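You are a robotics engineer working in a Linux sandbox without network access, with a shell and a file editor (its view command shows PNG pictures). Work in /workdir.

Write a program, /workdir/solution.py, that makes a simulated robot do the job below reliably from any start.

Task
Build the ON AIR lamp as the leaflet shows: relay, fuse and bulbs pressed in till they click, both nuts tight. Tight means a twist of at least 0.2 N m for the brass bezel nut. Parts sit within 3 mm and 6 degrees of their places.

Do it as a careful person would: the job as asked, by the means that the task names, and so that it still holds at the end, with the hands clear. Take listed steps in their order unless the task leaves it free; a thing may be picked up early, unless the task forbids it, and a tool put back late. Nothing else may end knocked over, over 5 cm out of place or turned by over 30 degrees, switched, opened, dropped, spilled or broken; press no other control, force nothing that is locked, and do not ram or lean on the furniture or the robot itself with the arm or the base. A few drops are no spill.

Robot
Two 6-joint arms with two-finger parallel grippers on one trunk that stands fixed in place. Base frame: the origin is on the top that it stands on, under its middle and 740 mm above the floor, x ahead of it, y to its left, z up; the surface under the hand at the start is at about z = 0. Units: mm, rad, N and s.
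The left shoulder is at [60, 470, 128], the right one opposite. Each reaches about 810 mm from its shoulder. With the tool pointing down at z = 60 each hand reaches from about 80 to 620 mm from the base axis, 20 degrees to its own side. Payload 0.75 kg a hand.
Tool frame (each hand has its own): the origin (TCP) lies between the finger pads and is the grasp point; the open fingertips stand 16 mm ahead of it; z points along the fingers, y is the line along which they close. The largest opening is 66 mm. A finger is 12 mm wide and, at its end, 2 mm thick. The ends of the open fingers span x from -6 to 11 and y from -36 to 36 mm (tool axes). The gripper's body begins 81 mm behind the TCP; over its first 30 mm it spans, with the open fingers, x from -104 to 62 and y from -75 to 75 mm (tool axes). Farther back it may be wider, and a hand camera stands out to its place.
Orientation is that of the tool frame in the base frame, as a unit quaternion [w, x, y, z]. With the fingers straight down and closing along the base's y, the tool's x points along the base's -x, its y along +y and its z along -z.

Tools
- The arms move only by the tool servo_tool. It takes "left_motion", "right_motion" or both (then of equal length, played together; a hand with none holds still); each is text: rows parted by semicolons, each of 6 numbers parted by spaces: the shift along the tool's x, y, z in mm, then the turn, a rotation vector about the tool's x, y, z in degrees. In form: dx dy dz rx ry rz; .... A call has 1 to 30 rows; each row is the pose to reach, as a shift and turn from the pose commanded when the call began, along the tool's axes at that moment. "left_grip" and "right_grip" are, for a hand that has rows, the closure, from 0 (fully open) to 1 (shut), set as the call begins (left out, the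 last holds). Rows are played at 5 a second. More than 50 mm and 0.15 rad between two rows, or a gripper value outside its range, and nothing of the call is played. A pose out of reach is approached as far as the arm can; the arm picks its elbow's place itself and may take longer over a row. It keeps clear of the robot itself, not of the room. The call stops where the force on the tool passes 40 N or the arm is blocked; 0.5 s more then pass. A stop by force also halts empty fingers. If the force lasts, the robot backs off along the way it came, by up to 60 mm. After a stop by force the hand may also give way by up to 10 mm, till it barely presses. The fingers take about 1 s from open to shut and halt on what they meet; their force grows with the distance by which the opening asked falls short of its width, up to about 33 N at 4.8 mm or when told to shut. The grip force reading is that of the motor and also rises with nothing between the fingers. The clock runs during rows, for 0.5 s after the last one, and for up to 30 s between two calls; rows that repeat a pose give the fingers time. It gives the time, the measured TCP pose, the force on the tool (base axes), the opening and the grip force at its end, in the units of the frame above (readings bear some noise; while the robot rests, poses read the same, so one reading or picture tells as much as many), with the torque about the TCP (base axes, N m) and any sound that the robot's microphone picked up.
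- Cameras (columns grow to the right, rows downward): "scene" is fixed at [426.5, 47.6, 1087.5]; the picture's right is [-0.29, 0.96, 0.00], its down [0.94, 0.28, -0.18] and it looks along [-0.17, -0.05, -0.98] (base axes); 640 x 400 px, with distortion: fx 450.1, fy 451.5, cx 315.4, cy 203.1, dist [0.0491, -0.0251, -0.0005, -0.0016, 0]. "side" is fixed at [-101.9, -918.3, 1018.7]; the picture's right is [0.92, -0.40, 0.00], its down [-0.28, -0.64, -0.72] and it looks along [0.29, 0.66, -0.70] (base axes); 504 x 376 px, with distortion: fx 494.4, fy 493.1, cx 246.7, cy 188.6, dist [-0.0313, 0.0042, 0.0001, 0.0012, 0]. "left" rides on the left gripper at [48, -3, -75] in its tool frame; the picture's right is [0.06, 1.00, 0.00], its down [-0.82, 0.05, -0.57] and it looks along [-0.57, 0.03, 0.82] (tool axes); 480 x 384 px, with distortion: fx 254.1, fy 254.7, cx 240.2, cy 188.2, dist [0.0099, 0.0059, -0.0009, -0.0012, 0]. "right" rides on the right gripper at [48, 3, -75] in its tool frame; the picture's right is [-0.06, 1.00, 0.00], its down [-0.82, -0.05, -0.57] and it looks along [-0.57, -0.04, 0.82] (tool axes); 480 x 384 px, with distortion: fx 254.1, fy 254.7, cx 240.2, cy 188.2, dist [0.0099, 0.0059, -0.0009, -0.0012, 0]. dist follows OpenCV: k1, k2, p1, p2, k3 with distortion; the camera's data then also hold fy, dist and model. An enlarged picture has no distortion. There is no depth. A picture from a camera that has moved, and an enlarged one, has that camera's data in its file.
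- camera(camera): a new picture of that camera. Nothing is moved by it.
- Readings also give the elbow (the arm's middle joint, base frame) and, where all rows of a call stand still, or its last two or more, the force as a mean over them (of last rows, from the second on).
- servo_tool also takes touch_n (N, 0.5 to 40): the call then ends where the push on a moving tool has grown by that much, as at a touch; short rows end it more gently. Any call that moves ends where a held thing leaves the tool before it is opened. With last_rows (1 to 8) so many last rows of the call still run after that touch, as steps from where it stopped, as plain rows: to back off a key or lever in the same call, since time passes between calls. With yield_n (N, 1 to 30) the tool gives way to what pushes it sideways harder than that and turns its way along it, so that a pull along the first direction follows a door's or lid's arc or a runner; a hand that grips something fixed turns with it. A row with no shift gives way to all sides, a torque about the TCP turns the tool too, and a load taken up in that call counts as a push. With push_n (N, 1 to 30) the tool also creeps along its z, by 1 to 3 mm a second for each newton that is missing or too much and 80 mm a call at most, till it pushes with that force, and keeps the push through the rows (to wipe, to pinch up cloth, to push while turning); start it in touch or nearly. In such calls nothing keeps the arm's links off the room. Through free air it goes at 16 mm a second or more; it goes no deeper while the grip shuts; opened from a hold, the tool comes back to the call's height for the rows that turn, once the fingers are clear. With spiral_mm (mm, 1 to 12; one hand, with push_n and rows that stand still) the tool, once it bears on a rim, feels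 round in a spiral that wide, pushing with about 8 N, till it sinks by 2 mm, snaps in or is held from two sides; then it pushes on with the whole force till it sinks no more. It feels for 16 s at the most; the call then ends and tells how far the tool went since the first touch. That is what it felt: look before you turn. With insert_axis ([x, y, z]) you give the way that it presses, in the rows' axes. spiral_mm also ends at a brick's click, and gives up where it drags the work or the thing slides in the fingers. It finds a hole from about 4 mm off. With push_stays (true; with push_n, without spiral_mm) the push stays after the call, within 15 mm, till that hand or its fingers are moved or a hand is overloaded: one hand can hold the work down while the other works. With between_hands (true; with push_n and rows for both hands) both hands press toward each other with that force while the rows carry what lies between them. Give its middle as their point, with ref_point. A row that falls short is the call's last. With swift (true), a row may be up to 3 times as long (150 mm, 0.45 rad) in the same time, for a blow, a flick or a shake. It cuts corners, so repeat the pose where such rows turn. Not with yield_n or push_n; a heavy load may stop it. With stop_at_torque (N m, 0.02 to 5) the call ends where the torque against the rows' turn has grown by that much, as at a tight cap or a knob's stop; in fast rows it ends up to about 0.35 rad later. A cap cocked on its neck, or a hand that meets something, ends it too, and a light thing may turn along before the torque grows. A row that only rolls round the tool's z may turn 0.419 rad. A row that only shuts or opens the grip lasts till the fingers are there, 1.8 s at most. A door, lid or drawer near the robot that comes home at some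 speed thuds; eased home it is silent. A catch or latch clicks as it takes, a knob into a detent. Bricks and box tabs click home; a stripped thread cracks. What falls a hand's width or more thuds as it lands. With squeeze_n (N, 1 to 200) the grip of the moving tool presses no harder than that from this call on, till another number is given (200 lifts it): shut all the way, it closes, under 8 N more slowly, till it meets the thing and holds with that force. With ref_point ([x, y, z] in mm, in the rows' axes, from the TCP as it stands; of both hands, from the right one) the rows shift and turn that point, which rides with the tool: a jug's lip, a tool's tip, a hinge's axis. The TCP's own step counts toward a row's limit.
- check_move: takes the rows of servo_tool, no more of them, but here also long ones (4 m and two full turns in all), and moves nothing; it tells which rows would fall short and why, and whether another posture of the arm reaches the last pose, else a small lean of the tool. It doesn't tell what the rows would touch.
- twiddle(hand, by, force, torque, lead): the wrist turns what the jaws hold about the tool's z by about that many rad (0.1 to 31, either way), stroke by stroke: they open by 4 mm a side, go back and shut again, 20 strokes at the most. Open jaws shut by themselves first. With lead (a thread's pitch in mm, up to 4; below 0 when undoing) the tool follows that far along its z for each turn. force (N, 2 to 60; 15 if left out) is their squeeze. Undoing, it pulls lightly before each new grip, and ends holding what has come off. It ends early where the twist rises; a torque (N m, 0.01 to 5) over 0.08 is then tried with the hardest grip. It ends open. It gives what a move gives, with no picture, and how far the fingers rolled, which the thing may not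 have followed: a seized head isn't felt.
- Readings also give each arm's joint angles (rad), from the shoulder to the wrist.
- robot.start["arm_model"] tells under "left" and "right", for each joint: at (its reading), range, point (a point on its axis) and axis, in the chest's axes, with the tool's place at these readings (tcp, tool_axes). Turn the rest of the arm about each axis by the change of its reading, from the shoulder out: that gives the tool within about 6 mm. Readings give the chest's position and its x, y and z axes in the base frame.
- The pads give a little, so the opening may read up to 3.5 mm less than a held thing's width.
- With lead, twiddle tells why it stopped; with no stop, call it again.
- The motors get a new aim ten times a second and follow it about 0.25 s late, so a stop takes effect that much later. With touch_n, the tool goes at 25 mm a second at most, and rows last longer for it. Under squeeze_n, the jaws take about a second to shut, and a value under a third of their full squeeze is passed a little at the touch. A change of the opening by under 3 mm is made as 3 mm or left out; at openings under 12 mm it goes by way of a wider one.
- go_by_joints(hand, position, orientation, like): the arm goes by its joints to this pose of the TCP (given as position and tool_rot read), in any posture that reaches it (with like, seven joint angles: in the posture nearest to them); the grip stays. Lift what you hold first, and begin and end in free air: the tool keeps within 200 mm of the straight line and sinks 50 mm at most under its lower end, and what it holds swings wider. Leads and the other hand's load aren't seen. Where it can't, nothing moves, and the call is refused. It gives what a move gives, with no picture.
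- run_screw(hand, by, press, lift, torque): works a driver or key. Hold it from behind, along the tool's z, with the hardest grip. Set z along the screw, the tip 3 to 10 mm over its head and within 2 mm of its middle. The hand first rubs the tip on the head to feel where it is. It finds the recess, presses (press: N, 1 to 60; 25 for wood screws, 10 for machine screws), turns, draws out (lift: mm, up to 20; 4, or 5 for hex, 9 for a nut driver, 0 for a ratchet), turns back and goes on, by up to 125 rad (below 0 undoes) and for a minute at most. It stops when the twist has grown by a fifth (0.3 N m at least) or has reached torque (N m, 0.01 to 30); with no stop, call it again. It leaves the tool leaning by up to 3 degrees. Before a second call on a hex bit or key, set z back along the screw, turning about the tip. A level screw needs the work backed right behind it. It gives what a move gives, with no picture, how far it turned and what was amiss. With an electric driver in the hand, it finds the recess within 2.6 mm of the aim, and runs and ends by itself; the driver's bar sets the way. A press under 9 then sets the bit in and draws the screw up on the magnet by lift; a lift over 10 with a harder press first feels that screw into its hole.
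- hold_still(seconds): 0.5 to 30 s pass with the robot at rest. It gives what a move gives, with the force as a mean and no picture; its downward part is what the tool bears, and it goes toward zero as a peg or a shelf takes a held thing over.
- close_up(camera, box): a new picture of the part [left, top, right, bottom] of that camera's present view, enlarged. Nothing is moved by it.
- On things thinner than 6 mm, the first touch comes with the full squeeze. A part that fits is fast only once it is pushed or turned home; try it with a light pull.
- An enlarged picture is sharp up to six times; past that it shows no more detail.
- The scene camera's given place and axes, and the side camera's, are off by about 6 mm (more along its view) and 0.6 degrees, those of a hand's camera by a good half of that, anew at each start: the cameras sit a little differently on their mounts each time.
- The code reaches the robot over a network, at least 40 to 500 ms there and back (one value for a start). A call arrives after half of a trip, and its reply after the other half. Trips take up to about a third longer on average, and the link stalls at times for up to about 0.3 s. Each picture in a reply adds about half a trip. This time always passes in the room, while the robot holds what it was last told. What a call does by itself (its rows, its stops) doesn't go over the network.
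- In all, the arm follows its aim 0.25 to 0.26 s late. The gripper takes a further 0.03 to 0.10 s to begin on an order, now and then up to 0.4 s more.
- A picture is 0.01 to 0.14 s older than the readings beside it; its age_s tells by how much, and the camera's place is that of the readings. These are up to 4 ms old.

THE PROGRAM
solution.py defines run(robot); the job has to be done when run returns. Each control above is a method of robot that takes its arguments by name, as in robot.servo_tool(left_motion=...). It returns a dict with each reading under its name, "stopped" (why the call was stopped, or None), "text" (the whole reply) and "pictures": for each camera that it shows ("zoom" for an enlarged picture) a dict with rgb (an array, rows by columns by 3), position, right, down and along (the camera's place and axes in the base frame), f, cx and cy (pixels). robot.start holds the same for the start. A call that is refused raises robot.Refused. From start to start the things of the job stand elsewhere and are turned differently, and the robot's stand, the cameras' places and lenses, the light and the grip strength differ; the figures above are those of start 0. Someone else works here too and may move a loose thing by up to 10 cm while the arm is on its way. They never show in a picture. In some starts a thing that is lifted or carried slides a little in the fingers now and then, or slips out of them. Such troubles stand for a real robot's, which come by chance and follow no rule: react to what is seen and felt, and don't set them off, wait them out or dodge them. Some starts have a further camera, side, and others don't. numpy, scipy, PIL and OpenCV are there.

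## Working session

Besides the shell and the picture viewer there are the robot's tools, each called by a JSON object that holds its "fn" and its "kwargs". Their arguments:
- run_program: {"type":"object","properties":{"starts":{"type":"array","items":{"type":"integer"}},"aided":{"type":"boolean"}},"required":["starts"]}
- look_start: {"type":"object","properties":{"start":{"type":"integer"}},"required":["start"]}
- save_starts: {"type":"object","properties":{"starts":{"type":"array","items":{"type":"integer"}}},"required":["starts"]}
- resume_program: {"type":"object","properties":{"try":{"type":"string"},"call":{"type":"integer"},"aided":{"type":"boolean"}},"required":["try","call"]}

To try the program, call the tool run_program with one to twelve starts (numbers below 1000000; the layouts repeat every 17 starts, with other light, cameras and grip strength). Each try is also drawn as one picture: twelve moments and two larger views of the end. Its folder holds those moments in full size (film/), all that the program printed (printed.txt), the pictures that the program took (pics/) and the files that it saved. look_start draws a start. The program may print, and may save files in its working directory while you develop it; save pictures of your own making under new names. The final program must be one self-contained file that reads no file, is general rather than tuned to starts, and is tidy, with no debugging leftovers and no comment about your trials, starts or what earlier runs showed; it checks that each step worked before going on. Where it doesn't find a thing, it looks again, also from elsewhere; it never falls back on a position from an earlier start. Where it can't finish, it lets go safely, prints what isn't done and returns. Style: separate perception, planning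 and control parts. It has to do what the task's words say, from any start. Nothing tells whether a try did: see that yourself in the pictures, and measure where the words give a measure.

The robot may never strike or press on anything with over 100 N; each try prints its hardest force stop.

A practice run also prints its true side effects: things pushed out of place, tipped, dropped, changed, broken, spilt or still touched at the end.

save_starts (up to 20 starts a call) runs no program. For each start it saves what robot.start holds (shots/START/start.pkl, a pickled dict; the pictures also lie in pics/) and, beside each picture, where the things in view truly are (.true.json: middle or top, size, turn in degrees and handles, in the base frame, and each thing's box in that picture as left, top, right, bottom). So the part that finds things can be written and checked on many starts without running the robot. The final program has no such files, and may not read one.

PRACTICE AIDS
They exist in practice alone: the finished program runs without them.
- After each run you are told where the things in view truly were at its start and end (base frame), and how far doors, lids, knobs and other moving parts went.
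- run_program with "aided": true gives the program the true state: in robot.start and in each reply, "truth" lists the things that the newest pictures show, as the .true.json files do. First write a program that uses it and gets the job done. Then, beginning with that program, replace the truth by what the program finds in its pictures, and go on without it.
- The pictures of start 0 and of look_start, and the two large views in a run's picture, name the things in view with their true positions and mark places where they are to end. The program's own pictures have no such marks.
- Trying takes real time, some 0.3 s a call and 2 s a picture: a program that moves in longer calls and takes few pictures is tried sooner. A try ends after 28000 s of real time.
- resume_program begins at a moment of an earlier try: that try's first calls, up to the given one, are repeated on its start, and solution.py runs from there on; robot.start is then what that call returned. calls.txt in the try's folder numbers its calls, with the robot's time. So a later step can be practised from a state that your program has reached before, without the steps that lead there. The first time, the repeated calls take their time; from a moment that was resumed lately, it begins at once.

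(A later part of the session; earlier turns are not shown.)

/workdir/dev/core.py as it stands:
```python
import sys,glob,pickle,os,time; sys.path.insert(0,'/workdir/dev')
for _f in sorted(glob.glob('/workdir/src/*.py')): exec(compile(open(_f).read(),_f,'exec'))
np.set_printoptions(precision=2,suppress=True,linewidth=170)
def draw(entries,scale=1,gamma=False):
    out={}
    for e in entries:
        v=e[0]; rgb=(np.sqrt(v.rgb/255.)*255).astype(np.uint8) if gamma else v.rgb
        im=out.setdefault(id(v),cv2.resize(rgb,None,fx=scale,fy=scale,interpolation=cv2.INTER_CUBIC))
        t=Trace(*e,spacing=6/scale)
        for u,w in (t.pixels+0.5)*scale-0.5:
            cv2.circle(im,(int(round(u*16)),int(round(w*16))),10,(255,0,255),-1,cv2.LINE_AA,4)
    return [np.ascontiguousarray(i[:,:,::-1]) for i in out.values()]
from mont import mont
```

{"fn": "run_program", "kwargs": {"starts": [313,314,315,316,317,318,319,320,321,322,323,324]}}

```text
start 313: the program ran to its end; ended at 2427 s after 1135 calls; force stops 0; side effects: none; picture: runs/057_start313/film.png
truly, at the start (base frame, mm): white reflector grid middle [370.0, 35.0, 32.0], turned -90.0 degrees; red letter lens middle [152.0, -309.0, 11.0], turned 7.0 degrees; red letter lens middle [147.0, -78.0, 11.0], turned 53.0 degrees; red letter lens middle [286.0, 331.0, 21.0], turned 123.0 degrees; red letter lens middle [417.0, 492.0, 11.0], turned -71.0 degrees; red letter lens middle [147.0, 340.0, 11.0], turned 81.0 degrees; black lamp bezel middle [463.0, 35.0, 22.0], turned -90.0 degrees; blue tally relay middle [336.0, 262.0, 19.0], turned 123.0 degrees; orange fuse carrier middle [473.0, -159.0, 17.0], turned -18.0 degrees; push-in bulb middle [493.0, 279.0, 19.0], turned -81.0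 degrees; push-in bulb middle [491.0, 323.0, 19.0], turned -96.0 degrees; push-in bulb middle [416.0, 253.0, 19.0], turned -137.0 degrees; push-in bulb middle [361.0, -220.0, 19.0], turned -90.0 degrees; push-in bulb middle [392.0, -291.0, 19.0], turned 163.0 degrees; brass bezel nut middle [489.0, -210.0, 17.0], turned 42.0 degrees; brass bezel nut middle [494.0, -328.0, 17.0], turned -156.0 degrees
truly, at the end (base frame, mm): white reflector grid middle [245.0, 35.0, 48.0], turned -86.0 degrees; red letter lens middle [236.0, 154.0, 71.0], turned -86.0 degrees; red letter lens middle [239.0, 107.0, 71.0], turned 94.0 degrees; red letter lens middle [247.0, 12.0, 71.0], turned -86.0 degrees; red letter lens middle [251.0, -37.0, 71.0], turned -86.0 degrees; red letter lens middle [255.0, -84.0, 71.0], turned -86.0 degrees; black lamp bezel middle [245.0, 35.0, 73.0], turned -85.0 degrees; blue tally relay middle [254.0, 61.0, 35.0], turned 95.0 degrees; orange fuse carrier middle [228.0, 59.0, 32.0], turned 158.0 degrees; push-in bulb middle [235.0, 155.0, 37.0], turned -176.0 degrees; push-in bulb middle [246.0, 12.0, 37.0], turned -160.0 degrees; push-in bulb middle [250.0, -36.0, 37.0], turned -146.0 degrees; push-in bulb middle [254.0, -84.0, 37.0], turned -175.0 degrees; brass bezel nut middle [232.0, 193.0, 83.0], turned -1.0 degrees; brass bezel nut middle [257.0, -122.0, 83.0], turned -156.0 degrees; teal t-shirt middle [319.0, -534.0, 36.0], its own corners (two of the hem, then the upper outer ends) [[395.0, -537.0, 1.0], [312.0, -563.0, 2.0], [291.0, -445.0, 10.0], [374.0, -600.0, 1.0]], the middle of its top edge [236.0, -476.0, 2.0], 17% lying open
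Setback: the fuse is not in the fingers as it was taken.
Setback: the lens R has moved.
The lamp is built.

start 314: the program ran to its end; ended at 1851 s after 1044 calls; force stops 0; side effects: none; picture: runs/057_start314/film.png
truly, at the start (base frame, mm): white reflector grid middle [362.0, 44.0, 32.0], turned -90.0 degrees; red letter lens middle [169.0, -288.0, 17.0], turned -23.0 degrees; red letter lens middle [283.0, -371.0, 19.0], turned 160.0 degrees; red letter lens middle [221.0, 305.0, 21.0], turned 2.0 degrees; red letter lens middle [306.0, 288.0, 21.0], turned 17.0 degrees; red letter lens middle [245.0, 375.0, 21.0], turned -90.0 degrees; black lamp bezel middle [463.0, 35.0, 22.0], turned -90.0 degrees; blue tally relay middle [511.0, 395.0, 17.0], turned 74.0 degrees; orange fuse carrier middle [461.0, -196.0, 17.0], turned -121.0 degrees; push-in bulb middle [346.0, 460.0, 8.0], turned 61.0 degrees; push-in bulb middle [375.0, 402.0, 19.0], turned -116.0 degrees; push-in bulb middle [448.0, 472.0, 9.0], turned 113.0 degrees; push-in bulb middle [451.0, -251.0, 30.0], turned 101.0 degrees; push-in bulb middle [340.0, -153.0, 19.0], turned 173.0 degrees; brass bezel nut middle [389.0, -177.0, 17.0], turned -18.0 degrees; brass bezel nut middle [404.0, -239.0, 17.0], turned -9.0 degrees
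truly, at the end (base frame, mm): white reflector grid middle [258.0, 35.0, 48.0], turned -91.0 degrees; red letter lens middle [260.0, 155.0, 71.0], turned -91.0 degrees; red letter lens middle [259.0, 107.0, 71.0], turned 89.0 degrees; red letter lens middle [258.0, 11.0, 71.0], turned -91.0 degrees; red letter lens middle [257.0, -37.0, 71.0], turned 89.0 degrees; red letter lens middle [256.0, -85.0, 71.0], turned -91.0 degrees; black lamp bezel middle [257.0, 34.0, 73.0], turned -91.0 degrees; blue tally relay middle [270.0, 58.0, 35.0], turned 90.0 degrees; orange fuse carrier middle [244.0, 58.0, 32.0], turned -121.0 degrees; push-in bulb middle [259.0, 154.0, 37.0], turned 0.0 degrees; push-in bulb middle [258.0, 10.0, 37.0], turned 165.0 degrees; push-in bulb middle [256.0, -86.0, 37.0], turned -170.0 degrees; brass bezel nut middle [425.0, -172.0, 17.0], turned -153.0 degrees; brass bezel nut middle [256.0, -124.0, 83.0], turned 65.0 degrees; teal t-shirt middle [319.0, -534.0, 36.0], its own corners (two of the hem, then the upper outer ends) [[395.0, -537.0, 1.0], [312.0, -563.0, 2.0], [292.0, -445.0, 10.0], [374.0, -600.0, 1.0]], the middle of its top edge [236.0, -476.0, 2.0], 17% lying open
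Setback: the arm was stopped: stopped in row 6 (right hand): the held thing left the tool; the commanded pose is now the measured one.
Setback: the nut cannot be taken where it lies.
Setback: the nut cannot be taken where it lies.
Setback: the nut cannot be taken where it lies.
Setback: the nut cannot be taken where it lies.
Setback: the nut cannot be taken where it lies.
Setback: the nut cannot be taken where it lies.
Not done: nut.

start 315: the program ran to its end; ended at 2070 s after 1120 calls; force stops 0; side effects: none; picture: runs/057_start315/film.png
truly, at the start (base frame, mm): white reflector grid middle [370.0, 35.0, 32.0], turned -90.0 degrees; red letter lens middle [229.0, -375.0, 18.0], turned -167.0 degrees; red letter lens middle [165.0, -115.0, 16.0], turned -170.0 degrees; red letter lens middle [210.0, 270.0, 21.0], turned 23.0 degrees; red letter lens middle [448.0, 481.0, 11.0], turned -133.0 degrees; red letter lens middle [273.0, 364.0, 21.0], turned -69.0 degrees; black lamp bezel middle [463.0, 35.0, 22.0], turned -90.0 degrees; blue tally relay middle [367.0, 300.0, 19.0], turned -99.0 degrees; orange fuse carrier middle [406.0, -171.0, 17.0], turned -39.0 degrees; push-in bulb middle [388.0, 388.0, 19.0], turned -126.0 degrees; push-in bulb middle [492.0, 334.0, 19.0], turned 152.0 degrees; push-in bulb middle [373.0, 459.0, 9.0], turned -133.0 degrees; push-in bulb middle [337.0, -203.0, 19.0], turned 84.0 degrees; push-in bulb middle [329.0, -288.0, 19.0], turned -42.0 degrees; brass bezel nut middle [487.0, -190.0, 17.0], turned -131.0 degrees; brass bezel nut middle [402.0, -284.0, 17.0], turned 145.0 degrees
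truly, at the end (base frame, mm): white reflector grid middle [254.0, 36.0, 48.0], turned -90.0 degrees; red letter lens middle [253.0, 156.0, 71.0], turned 90.0 degrees; red letter lens middle [254.0, 107.0, 71.0], turned 91.0 degrees; red letter lens middle [254.0, 12.0, 71.0], turned -90.0 degrees; red letter lens middle [255.0, -37.0, 71.0], turned 90.0 degrees; red letter lens middle [255.0, -84.0, 71.0], turned -90.0 degrees; black lamp bezel middle [254.0, 35.0, 73.0], turned -90.0 degrees; blue tally relay middle [266.0, 59.0, 35.0], turned 90.0 degrees; orange fuse carrier middle [240.0, 59.0, 32.0], turned -146.0 degrees; push-in bulb middle [253.0, 107.0, 37.0], turned 166.0 degrees; push-in bulb middle [255.0, -85.0, 37.0], turned -179.0 degrees; push-in bulb middle [253.0, 155.0, 37.0], turned -163.0 degrees; push-in bulb middle [254.0, 11.0, 37.0], turned -135.0 degrees; push-in bulb middle [254.0, -37.0, 37.0], turned -165.0 degrees; brass bezel nut middle [253.0, 193.0, 83.0], turned -66.0 degrees; brass bezel nut middle [255.0, -123.0, 83.0], turned 156.0 degrees
Setback: the lens R has been moved.
The lamp is built.

start 316: the program ran to its end; ended at 1988 s after 1097 calls; force stops 0; side effects: none; picture: runs/057_start316/film.png
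truly, at the start (base frame, mm): white reflector grid middle [370.0, 35.0, 32.0], turned -90.0 degrees; red letter lens middle [187.0, -345.0, 21.0], turned -64.0 degrees; red letter lens middle [153.0, -179.0, 15.0], turned 142.0 degrees; red letter lens middle [283.0, 289.0, 21.0], turned -176.0 degrees; red letter lens middle [509.0, 445.0, 18.0], turned 139.0 degrees; red letter lens middle [157.0, 285.0, 16.0], turned 111.0 degrees; black lamp bezel middle [463.0, 35.0, 22.0], turned -90.0 degrees; blue tally relay middle [308.0, 473.0, 9.0], turned -178.0 degrees; orange fuse carrier middle [533.0, -363.0, 7.0], turned 60.0 degrees; push-in bulb middle [402.0, 334.0, 19.0], turned 65.0 degrees; push-in bulb middle [303.0, 424.0, 19.0], turned 12.0 degrees; push-in bulb middle [395.0, 476.0, 9.0], turned 110.0 degrees; push-in bulb middle [383.0, -263.0, 19.0], turned -31.0 degrees; push-in bulb middle [376.0, -157.0, 19.0], turned 81.0 degrees; brass bezel nut middle [377.0, -215.0, 17.0], turned 86.0 degrees; brass bezel nut middle [338.0, -256.0, 17.0], turned -96.0 degrees
truly, at the end (base frame, mm): white reflector grid middle [254.0, 35.0, 48.0], turned -90.0 degrees; red letter lens middle [254.0, 155.0, 71.0], turned 90.0 degrees; red letter lens middle [254.0, 107.0, 71.0], turned 90.0 degrees; red letter lens middle [254.0, 11.0, 71.0], turned -89.0 degrees; red letter lens middle [254.0, -37.0, 71.0], turned 90.0 degrees; red letter lens middle [255.0, -85.0, 71.0], turned -89.0 degrees; black lamp bezel middle [254.0, 35.0, 73.0], turned -90.0 degrees; blue tally relay middle [267.0, 59.0, 35.0], turned -88.0 degrees; push-in bulb middle [255.0, 11.0, 37.0], turned -150.0 degrees; push-in bulb middle [254.0, 107.0, 37.0], turned 150.0 degrees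; push-in bulb middle [254.0, 155.0, 37.0], turned -178.0 degrees; push-in bulb middle [255.0, -85.0, 37.0], turned -149.0 degrees; brass bezel nut middle [254.0, 193.0, 83.0], turned 143.0 degrees; brass bezel nut middle [256.0, -123.0, 83.0], turned -119.0 degrees; teal t-shirt middle [319.0, -534.0, 36.0], its own corners (two of the hem, then the upper outer ends) [[395.0, -537.0, 1.0], [312.0, -563.0, 2.0], [292.0, -445.0, 10.0], [374.0, -600.0, 1.0]], the middle of its top edge [236.0, -476.0, 2.0], 17% lying open
Setback: the fingers missed the lens N.
The lamp is built.

start 317: the program ran to its end; ended at 1972 s after 1122 calls; force stops 0; side effects: none; picture: runs/057_start317/film.png
truly, at the start (base frame, mm): white reflector grid middle [370.0, 35.0, 32.0], turned -90.0 degrees; red letter lens middle [167.0, -253.0, 17.0], turned -36.0 degrees; red letter lens middle [189.0, -334.0, 21.0], turned 116.0 degrees; red letter lens middle [157.0, 276.0, 13.0], turned -92.0 degrees; red letter lens middle [321.0, 443.0, 19.0], turned -18.0 degrees; red letter lens middle [214.0, 381.0, 21.0], turned 28.0 degrees; black lamp bezel middle [463.0, 35.0, 22.0], turned -90.0 degrees; blue tally relay middle [441.0, 254.0, 19.0], turned -152.0 degrees; orange fuse carrier middle [380.0, -314.0, 17.0], turned 132.0 degrees; push-in bulb middle [480.0, 392.0, 19.0], turned 46.0 degrees; push-in bulb middle [459.0, 468.0, 9.0], turned -148.0 degrees; push-in bulb middle [391.0, 378.0, 19.0], turned -36.0 degrees; push-in bulb middle [490.0, -331.0, 19.0], turned -129.0 degrees; push-in bulb middle [305.0, -269.0, 19.0], turned -21.0 degrees; brass bezel nut middle [411.0, -244.0, 17.0], turned -152.0 degrees; brass bezel nut middle [499.0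, -239.0, 17.0], turned -136.0 degrees
truly, at the end (base frame, mm): white reflector grid middle [255.0, 34.0, 48.0], turned -89.0 degrees; red letter lens middle [254.0, 154.0, 71.0], turned 90.0 degrees; red letter lens middle [254.0, 107.0, 71.0], turned -89.0 degrees; red letter lens middle [255.0, 10.0, 71.0], turned -89.0 degrees; red letter lens middle [256.0, -38.0, 71.0], turned -89.0 degrees; red letter lens middle [257.0, -86.0, 71.0], turned -89.0 degrees; black lamp bezel middle [255.0, 34.0, 73.0], turned -89.0 degrees; blue tally relay middle [267.0, 59.0, 35.0], turned 91.0 degrees; orange fuse carrier middle [241.0, 59.0, 32.0], turned -124.0 degrees; push-in bulb middle [254.0, 155.0, 37.0], turned -164.0 degrees; push-in bulb middle [255.0, 11.0, 37.0], turned 137.0 degrees; push-in bulb middle [256.0, -85.0, 37.0], turned 150.0 degrees; push-in bulb middle [256.0, -37.0, 37.0], turned -164.0 degrees; brass bezel nut middle [257.0, -123.0, 83.0], turned -49.0 degrees; brass bezel nut middle [253.0, 193.0, 83.0], turned -174.0 degrees; teal t-shirt middle [319.0, -534.0, 36.0], its own corners (two of the hem, then the upper outer ends) [[395.0, -537.0, 1.0], [312.0, -563.0, 2.0], [292.0, -445.0, 10.0], [374.0, -600.0, 1.0]], the middle of its top edge [236.0, -476.0, 2.0], 17% lying open
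The lamp is built.

start 318: the program ran to its end; ended at 2106 s after 1038 calls; force stops 0; side effects: none; picture: runs/057_start318/film.png
truly, at the start (base frame, mm): white reflector grid middle [370.0, 35.0, 32.0], turned -90.0 degrees; red letter lens middle [214.0, -341.0, 21.0], turned -44.0 degrees; red letter lens middle [178.0, -212.0, 19.0], turned 24.0 degrees; red letter lens middle [219.0, 272.0, 21.0], turned -57.0 degrees; red letter lens middle [389.0, 379.0, 21.0], turned 9.0 degrees; red letter lens middle [263.0, 361.0, 21.0], turned 16.0 degrees; black lamp bezel middle [463.0, 35.0, 22.0], turned -90.0 degrees; blue tally relay middle [480.0, 238.0, 19.0], turned -9.0 degrees; orange fuse carrier middle [305.0, -205.0, 17.0], turned 176.0 degrees; push-in bulb middle [445.0, 345.0, 35.0], turned 119.0 degrees; push-in bulb middle [334.0, 264.0, 19.0], turned -82.0 degrees; push-in bulb middle [455.0, 481.0, 9.0], turned -130.0 degrees; push-in bulb middle [497.0, -351.0, 19.0], turned -63.0 degrees; push-in bulb middle [450.0, -358.0, 19.0], turned 154.0 degrees; brass bezel nut middle [503.0, -207.0, 17.0], turned 138.0 degrees; brass bezel nut middle [364.0, -339.0, 17.0], turned 54.0 degrees
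truly, at the end (base frame, mm): white reflector grid middle [252.0, 35.0, 48.0], turned -89.0 degrees; red letter lens middle [251.0, 155.0, 71.0], turned -90.0 degrees; red letter lens middle [252.0, 107.0, 71.0], turned -90.0 degrees; red letter lens middle [252.0, 11.0, 71.0], turned -89.0 degrees; red letter lens middle [253.0, -37.0, 71.0], turned 91.0 degrees; red letter lens middle [253.0, -85.0, 71.0], turned -89.0 degrees; black lamp bezel middle [253.0, 34.0, 73.0], turned -89.0 degrees; blue tally relay middle [265.0, 59.0, 35.0], turned 90.0 degrees; push-in bulb middle [253.0, 11.0, 37.0], turned -167.0 degrees; push-in bulb middle [254.0, -37.0, 37.0], turned -167.0 degrees; push-in bulb middle [254.0, -85.0, 37.0], turned -165.0 degrees; brass bezel nut middle [252.0, 193.0, 83.0], turned 107.0 degrees; brass bezel nut middle [255.0, -123.0, 83.0], turned 38.0 degrees; teal t-shirt middle [319.0, -534.0, 36.0], its own corners (two of the hem, then the upper outer ends) [[395.0, -537.0, 1.0], [312.0, -563.0, 2.0], [291.0, -445.0, 10.0], [374.0, -600.0, 1.0]], the middle of its top edge [236.0, -476.0, 2.0], 17% lying open
The lamp is built.

start 319: the program ran to its end; ended at 2391 s after 1155 calls; force stops 0; side effects: none; picture: runs/057_start319/film.png
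truly, at the start (base frame, mm): white reflector grid middle [370.0, 35.0, 32.0], turned -90.0 degrees; red letter lens middle [253.0, -223.0, 21.0], turned 67.0 degrees; red letter lens middle [229.0, -376.0, 18.0], turned 165.0 degrees; red letter lens middle [264.0, 278.0, 21.0], turned -45.0 degrees; red letter lens middle [345.0, 431.0, 21.0], turned 170.0 degrees; red letter lens middle [145.0, 224.0, 11.0], turned 76.0 degrees; black lamp bezel middle [463.0, 35.0, 22.0], turned -90.0 degrees; blue tally relay middle [427.0, 473.0, 9.0], turned 110.0 degrees; orange fuse carrier middle [336.0, -311.0, 17.0], turned 62.0 degrees; push-in bulb middle [334.0, 363.0, 19.0], turned 59.0 degrees; push-in bulb middle [380.0, 239.0, 19.0], turned 153.0 degrees; push-in bulb middle [484.0, 262.0, 19.0], turned 65.0 degrees; push-in bulb middle [317.0, -179.0, 19.0], turned 176.0 degrees; push-in bulb middle [351.0, -407.0, 8.0], turned 96.0 degrees; brass bezel nut middle [388.0, -199.0, 17.0], turned -150.0 degrees; brass bezel nut middle [296.0, -358.0, 17.0], turned 21.0 degrees
truly, at the end (base frame, mm): white reflector grid middle [258.0, 35.0, 48.0], turned -90.0 degrees; red letter lens middle [257.0, 156.0, 71.0], turned 90.0 degrees; red letter lens middle [258.0, 108.0, 71.0], turned -90.0 degrees; red letter lens middle [257.0, 12.0, 71.0], turned -90.0 degrees; red letter lens middle [258.0, -37.0, 71.0], turned -90.0 degrees; red letter lens middle [258.0, -85.0, 71.0], turned -90.0 degrees; black lamp bezel middle [257.0, 35.0, 73.0], turned -90.0 degrees; blue tally relay middle [269.0, 59.0, 35.0], turned 90.0 degrees; orange fuse carrier middle [243.0, 59.0, 32.0], turned -123.0 degrees; push-in bulb middle [258.0, 11.0, 37.0], turned -110.0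 degrees; push-in bulb middle [257.0, 107.0, 37.0], turned -163.0 degrees; push-in bulb middle [258.0, -37.0, 37.0], turned -133.0 degrees; push-in bulb middle [258.0, -85.0, 37.0], turned -25.0 degrees; brass bezel nut middle [257.0, 193.0, 83.0], turned 10.0 degrees; brass bezel nut middle [258.0, -123.0, 83.0], turned -23.0 degrees; teal t-shirt middle [319.0, -534.0, 36.0], its own corners (two of the hem, then the upper outer ends) [[395.0, -537.0, 1.0], [312.0, -563.0, 2.0], [291.0, -445.0, 10.0], [374.0, -600.0, 1.0]], the middle of its top edge [236.0, -476.0, 2.0], 17% lying open
Setback: there is no free way for the arm.
Setback: there is no free way for the arm.
Setback: there is no free way for the arm.
Setback: there is no free way for the arm.
Setback: there is no free way for the arm.
Setback: there is no free way for the arm.
Setback: the bezel has been moved.
The lamp is built.

start 320: the program ran to its end; ended at 1222 s after 567 calls; force stops 0; side effects: none; picture: runs/057_start320/film.png
truly, at the start (base frame, mm): white reflector grid middle [370.0, 35.0, 32.0], turned -90.0 degrees; red letter lens middle [284.0, -181.0, 21.0], turned 82.0 degrees; red letter lens middle [162.0, -147.0, 16.0], turned -154.0 degrees; red letter lens middle [146.0, 247.0, 11.0], turned 110.0 degrees; red letter lens middle [314.0, 453.0, 17.0], turned 117.0 degrees; red letter lens middle [206.0, 386.0, 21.0], turned 110.0 degrees; black lamp bezel middle [463.0, 35.0, 22.0], turned -90.0 degrees; blue tally relay middle [347.0, 344.0, 19.0], turned 48.0 degrees; orange fuse carrier middle [487.0, -168.0, 17.0], turned -151.0 degrees; push-in bulb middle [326.0, 280.0, 19.0], turned 111.0 degrees; push-in bulb middle [501.0, 347.0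, 19.0], turned -19.0 degrees; push-in bulb middle [492.0, 425.0, 19.0], turned 72.0 degrees; push-in bulb middle [290.0, -399.0, 9.0], turned 56.0 degrees; push-in bulb middle [388.0, -188.0, 19.0], turned -131.0 degrees; brass bezel nut middle [514.0, -281.0, 9.0], turned 178.0 degrees; brass bezel nut middle [349.0, -336.0, 17.0], turned 90.0 degrees
truly, at the end (base frame, mm): white reflector grid middle [370.0, 35.0, 32.0], turned -90.0 degrees; red letter lens middle [284.0, -181.0, 21.0], turned 82.0 degrees; red letter lens middle [161.0, -147.0, 16.0], turned -155.0 degrees; red letter lens middle [146.0, 247.0, 11.0], turned 110.0 degrees; red letter lens middle [314.0, 453.0, 17.0], turned 116.0 degrees; red letter lens middle [206.0, 386.0, 21.0], turned 110.0 degrees; black lamp bezel middle [463.0, 35.0, 22.0], turned -90.0 degrees; blue tally relay middle [272.0, 59.0, 35.0], turned 90.0 degrees; orange fuse carrier middle [246.0, 59.0, 32.0], turned 154.0 degrees; push-in bulb middle [260.0, 11.0, 37.0], turned -136.0 degrees; push-in bulb middle [260.0, 107.0, 37.0], turned 166.0 degrees; push-in bulb middle [260.0, 155.0, 37.0], turned -150.0 degrees; push-in bulb middle [289.0, -399.0, 9.0], turned 56.0 degrees; push-in bulb middle [260.0, -37.0, 37.0], turned -168.0 degrees; brass bezel nut middle [515.0, -281.0, 9.0], turned 178.0 degrees; brass bezel nut middle [349.0, -336.0, 17.0], turned 90.0 degrees
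Setback: the relay is not where it was seen.
Setback: there is no free way for the arm.
Setback: there is no free way for the arm.
Setback: there is no free way for the arm.
Setback: there is no free way for the arm.
Setback: there is no free way for the arm.
Setback: the bulb is not in the fingers as it was taken.
Setback: there is no free way for the arm.
Not done: bulb, grid, lens A, lens N, lens I, lens O, lens R, bezel, nut, nut.

start 321: the program ran to its end; ended at 2385 s after 1108 calls; force stops 0; side effects: none; picture: runs/057_start321/film.png
truly, at the start (base frame, mm): white reflector grid middle [370.0, 35.0, 32.0], turned -90.0 degrees; red letter lens middle [147.0, -287.0, 11.0], turned 169.0 degrees; red letter lens middle [212.0, -207.0, 21.0], turned -11.0 degrees; red letter lens middle [159.0, 211.0, 13.0], turned 93.0 degrees; red letter lens middle [420.0, 491.0, 11.0], turned 130.0 degrees; red letter lens middle [231.0, 352.0, 21.0], turned 79.0 degrees; black lamp bezel middle [463.0, 35.0, 22.0], turned -90.0 degrees; blue tally relay middle [374.0, 431.0, 19.0], turned -44.0 degrees; orange fuse carrier middle [324.0, -202.0, 17.0], turned 170.0 degrees; push-in bulb middle [359.0, 485.0, 9.0], turned 3.0 degrees; push-in bulb middle [450.0, 260.0, 19.0], turned -50.0 degrees; push-in bulb middle [312.0, 489.0, 9.0], turned -107.0 degrees; push-in bulb middle [339.0, -407.0, 9.0], turned 96.0 degrees; push-in bulb middle [314.0, -311.0, 19.0], turned -61.0 degrees; brass bezel nut middle [372.0, -169.0, 17.0], turned 130.0 degrees; brass bezel nut middle [398.0, -371.0, 12.0], turned -44.0 degrees
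truly, at the end (base frame, mm): white reflector grid middle [255.0, 36.0, 48.0], turned -90.0 degrees; red letter lens middle [256.0, 156.0, 71.0], turned 90.0 degrees; red letter lens middle [255.0, 107.0, 71.0], turned 89.0 degrees; red letter lens middle [255.0, 11.0, 71.0], turned -91.0 degrees; red letter lens middle [255.0, -37.0, 71.0], turned 90.0 degrees; red letter lens middle [253.0, -84.0, 71.0], turned -90.0 degrees; black lamp bezel middle [255.0, 36.0, 73.0], turned -90.0 degrees; blue tally relay middle [267.0, 59.0, 35.0], turned 89.0 degrees; push-in bulb middle [256.0, 107.0, 37.0], turned -152.0 degrees; push-in bulb middle [255.0, 11.0, 37.0], turned 100.0 degrees; push-in bulb middle [256.0, 155.0, 37.0], turned -117.0 degrees; push-in bulb middle [254.0, -85.0, 37.0], turned 64.0 degrees; push-in bulb middle [254.0, -37.0, 37.0], turned -172.0 degrees; brass bezel nut middle [256.0, 193.0, 83.0], turned 116.0 degrees; brass bezel nut middle [254.0, -123.0, 83.0], turned -105.0 degrees; teal t-shirt middle [319.0, -534.0, 36.0], its own corners (two of the hem, then the upper outer ends) [[395.0, -537.0, 1.0], [312.0, -563.0, 2.0], [291.0, -445.0, 10.0], [374.0, -600.0, 1.0]], the middle of its top edge [236.0, -476.0, 2.0], 17% lying open
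The lamp is built.

start 322: the program ran to its end; ended at 1838 s after 902 calls; force stops 0; side effects: none; picture: runs/057_start322/film.png
truly, at the start (base frame, mm): white reflector grid middle [370.0, -65.0, 32.0], turned -90.0 degrees; red letter lens middle [280.0, -432.0, 21.0], turned -13.0 degrees; red letter lens middle [200.0, -417.0, 21.0], turned 93.0 degrees; red letter lens middle [170.0, 166.0, 17.0], turned -177.0 degrees; red letter lens middle [468.0, 341.0, 19.0], turned 62.0 degrees; red letter lens middle [151.0, 90.0, 11.0], turned 24.0 degrees; black lamp bezel middle [463.0, -65.0, 22.0], turned -90.0 degrees; blue tally relay middle [385.0, 201.0, 19.0], turned 82.0 degrees; orange fuse carrier middle [539.0, -411.0, 7.0], turned 72.0 degrees; push-in bulb middle [345.0, 196.0, 19.0], turned 168.0 degrees; push-in bulb middle [329.0, 327.0, 19.0], turned 151.0 degrees; push-in bulb middle [418.0, 148.0, 19.0], turned -170.0 degrees; push-in bulb middle [417.0, -431.0, 19.0], turned -170.0 degrees; push-in bulb middle [398.0, -477.0, 11.0], turned -112.0 degrees; brass bezel nut middle [287.0, -292.0, 17.0], turned 99.0 degrees; brass bezel nut middle [381.0, -377.0, 17.0], turned 118.0 degrees
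truly, at the end (base frame, mm): white reflector grid middle [256.0, -65.0, 48.0], turned -90.0 degrees; red letter lens middle [256.0, 56.0, 71.0], turned -90.0 degrees; red letter lens middle [257.0, 8.0, 71.0], turned -90.0 degrees; red letter lens middle [256.0, -89.0, 71.0], turned -91.0 degrees; red letter lens middle [256.0, -137.0, 71.0], turned -90.0 degrees; red letter lens middle [255.0, -185.0, 71.0], turned -90.0 degrees; black lamp bezel middle [256.0, -64.0, 73.0], turned -90.0 degrees; blue tally relay middle [269.0, -41.0, 35.0], turned 89.0 degrees; orange fuse carrier middle [243.0, -40.0, 32.0], turned 20.0 degrees; push-in bulb middle [257.0, 7.0, 37.0], turned 164.0 degrees; push-in bulb middle [257.0, 55.0, 37.0], turned 179.0 degrees; push-in bulb middle [256.0, -89.0, 37.0], turned 104.0 degrees; push-in bulb middle [256.0, -137.0, 37.0], turned 180.0 degrees; push-in bulb middle [256.0, -185.0, 37.0], turned -165.0 degrees; brass bezel nut middle [257.0, 93.0, 83.0], turned -23.0 degrees; brass bezel nut middle [256.0, -223.0, 83.0], turned 117.0 degrees
The lamp is built.

start 323: the program ran to its end; ended at 1835 s after 1066 calls; force stops 0; side effects: none; picture: runs/057_start323/film.png
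truly, at the start (base frame, mm): white reflector grid middle [370.0, -65.0, 32.0], turned -90.0 degrees; red letter lens middle [263.0, -352.0, 21.0], turned -14.0 degrees; red letter lens middle [165.0, -181.0, 16.0], turned -85.0 degrees; red letter lens middle [257.0, 288.0, 21.0], turned 73.0 degrees; red letter lens middle [370.0, 227.0, 21.0], turned 77.0 degrees; red letter lens middle [153.0, 124.0, 11.0], turned -88.0 degrees; black lamp bezel middle [463.0, -65.0, 22.0], turned -90.0 degrees; blue tally relay middle [415.0, 353.0, 13.0], turned -59.0 degrees; orange fuse carrier middle [365.0, -278.0, 17.0], turned 142.0 degrees; push-in bulb middle [341.0, 374.0, 9.0], turned -149.0 degrees; push-in bulb middle [348.0, 319.0, 19.0], turned -147.0 degrees; push-in bulb middle [496.0, 319.0, 19.0], turned -119.0 degrees; push-in bulb middle [455.0, -298.0, 18.0], turned 68.0 degrees; push-in bulb middle [475.0, -396.0, 19.0], turned 175.0 degrees; brass bezel nut middle [371.0, -442.0, 17.0], turned -18.0 degrees; brass bezel nut middle [492.0, -332.0, 17.0], turned 176.0 degrees
truly, at the end (base frame, mm): white reflector grid middle [254.0, -64.0, 48.0], turned -89.0 degrees; red letter lens middle [251.0, 56.0, 71.0], turned 91.0 degrees; red letter lens middle [252.0, 8.0, 71.0], turned 91.0 degrees; red letter lens middle [254.0, -88.0, 71.0], turned -89.0 degrees; red letter lens middle [256.0, -136.0, 71.0], turned 91.0 degrees; red letter lens middle [257.0, -184.0, 71.0], turned -89.0 degrees; black lamp bezel middle [253.0, -63.0, 73.0], turned -89.0 degrees; blue tally relay middle [265.0, -40.0, 35.0], turned 91.0 degrees; orange fuse carrier middle [239.0, -40.0, 32.0], turned -171.0 degrees; push-in bulb middle [251.0, 56.0, 37.0], turned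 168.0 degrees; push-in bulb middle [256.0, -184.0, 37.0], turned 167.0 degrees; push-in bulb middle [252.0, 8.0, 37.0], turned 166.0 degrees; push-in bulb middle [254.0, -88.0, 37.0], turned -149.0 degrees; push-in bulb middle [255.0, -136.0, 37.0], turned 165.0 degrees; brass bezel nut middle [257.0, -222.0, 83.0], turned -18.0 degrees; brass bezel nut middle [250.0, 94.0, 83.0], turned -166.0 degrees
Setback: the lens I has been moved.
The lamp is built.

start 324: the program ran to its end; ended at 2033 s after 971 calls; force stops 0; side effects: none; picture: runs/057_start324/film.png
truly, at the start (base frame, mm): white reflector grid middle [370.0, 35.0, 32.0], turned -90.0 degrees; red letter lens middle [170.0, -60.0, 17.0], turned -38.0 degrees; red letter lens middle [230.0, -377.0, 17.0], turned 88.0 degrees; red letter lens middle [147.0, 274.0, 11.0], turned 120.0 degrees; red letter lens middle [453.0, 473.0, 11.0], turned -68.0 degrees; red letter lens middle [282.0, 366.0, 21.0], turned -115.0 degrees; black lamp bezel middle [463.0, 35.0, 22.0], turned -90.0 degrees; blue tally relay middle [323.0, 259.0, 19.0], turned -18.0 degrees; orange fuse carrier middle [296.0, -186.0, 17.0], turned 136.0 degrees; push-in bulb middle [477.0, 261.0, 19.0], turned -61.0 degrees; push-in bulb middle [382.0, 459.0, 9.0], turned 59.0 degrees; push-in bulb middle [318.0, 460.0, 9.0], turned -122.0 degrees; push-in bulb middle [307.0, -274.0, 19.0], turned -61.0 degrees; push-in bulb middle [339.0, -360.0, 19.0], turned -146.0 degrees; brass bezel nut middle [504.0, -340.0, 17.0], turned 21.0 degrees; brass bezel nut middle [379.0, -269.0, 17.0], turned 25.0 degrees
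truly, at the end (base frame, mm): white reflector grid middle [257.0, 35.0, 48.0], turned -90.0 degrees; red letter lens middle [257.0, 155.0, 71.0], turned -90.0 degrees; red letter lens middle [256.0, 107.0, 71.0], turned -90.0 degrees; red letter lens middle [257.0, 11.0, 71.0], turned -90.0 degrees; red letter lens middle [257.0, -37.0, 71.0], turned -90.0 degrees; red letter lens middle [257.0, -85.0, 71.0], turned -91.0 degrees; black lamp bezel middle [257.0, 34.0, 73.0], turned -90.0 degrees; blue tally relay middle [269.0, 59.0, 35.0], turned 90.0 degrees; orange fuse carrier middle [243.0, 59.0, 32.0], turned -122.0 degrees; push-in bulb middle [257.0, 11.0, 37.0], turned -164.0 degrees; push-in bulb middle [257.0, 107.0, 37.0], turned 179.0 degrees; push-in bulb middle [257.0, 155.0, 37.0], turned -121.0 degrees; push-in bulb middle [257.0, -37.0, 37.0], turned 37.0 degrees; push-in bulb middle [257.0, -85.0, 37.0], turned -147.0 degrees; brass bezel nut middle [257.0, -123.0, 83.0], turned 7.0 degrees; brass bezel nut middle [257.0, 193.0, 83.0], turned -9.0 degrees
Setback: the bulb has been moved.
The lamp is built.
```

```bash
cd /workdir; diff -q solution.py /tmp/sol_057.py; cat dev/harness.py | sed -n 1,12p | cut -c1-200; sed -n 30,60p dev/harness.py | cut -c1-220; cat dev/build.py | head -30; cat dev/show.sh
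```

```text
from core import *
import core
KINDS={k.name:k for k in (BOARD,BASE,GRID,BEZEL,BULB,FUSE,RELAY,NUT,LENS)}
class Counter:
    def __init__(s,robot,n=0): s._r=robot; s.n=n; s.start=robot.start; s.Refused=robot.Refused; s.truth=None
    def __getattr__(s,name):
        f=getattr(s._r,name)
        def g(**k):
            s.n+=1; r=f(**k)
            if r.get('truth'): s.truth=r['truth']['things'] if isinstance(r['truth'],dict) else r['truth']
            return r
        return g
    ck=core.dev_checkpoint
    def check(j):
        if os.path.exists('/workdir/STOP'): raise Enough
        ck(j)
    core.dev_checkpoint=check
    try: job.run()
    except Enough: print('cut short')
    print('real %.0f cpu %.0f'%(time.time()-t,time.process_time())); print(' '*4000)

def pad():
    print('.\n'*1500)
import sys
ORDER='a_geom c_kit b_vision d_find h_bench g_plan e_arm f_motion i_skills j_job'.split()
if len(sys.argv)>1 and sys.argv[1]=='dev':
    open('/workdir/solution.py','w').write("import sys; sys.path.insert(0,'/workdir/dev')\nfrom harness import *\ndef run(robot):\n    whole(robot)\n")
else:
    import re
    s=''.join(l for f in ORDER for l in open(f'/workdir/src/{f}.py') if not l.rstrip().endswith('# DEV'))
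    s=re.sub(r'\n{4,}','\n\n\n',s).rstrip()+'\n'
    open(sys.argv[1] if len(sys.argv)>1 else '/workdir/solution.py','w').write(s); print(s.count('\n'),'lines')
#!/bin/bash
# compact print of the newest run
d=${1:-$(ls -d /workdir/runs/* | tail -1)}; sed -e 's/\[ \+/[/g; s/  \+/ /g; s/the commanded pose is now the measured one//' $d/printed.txt
```

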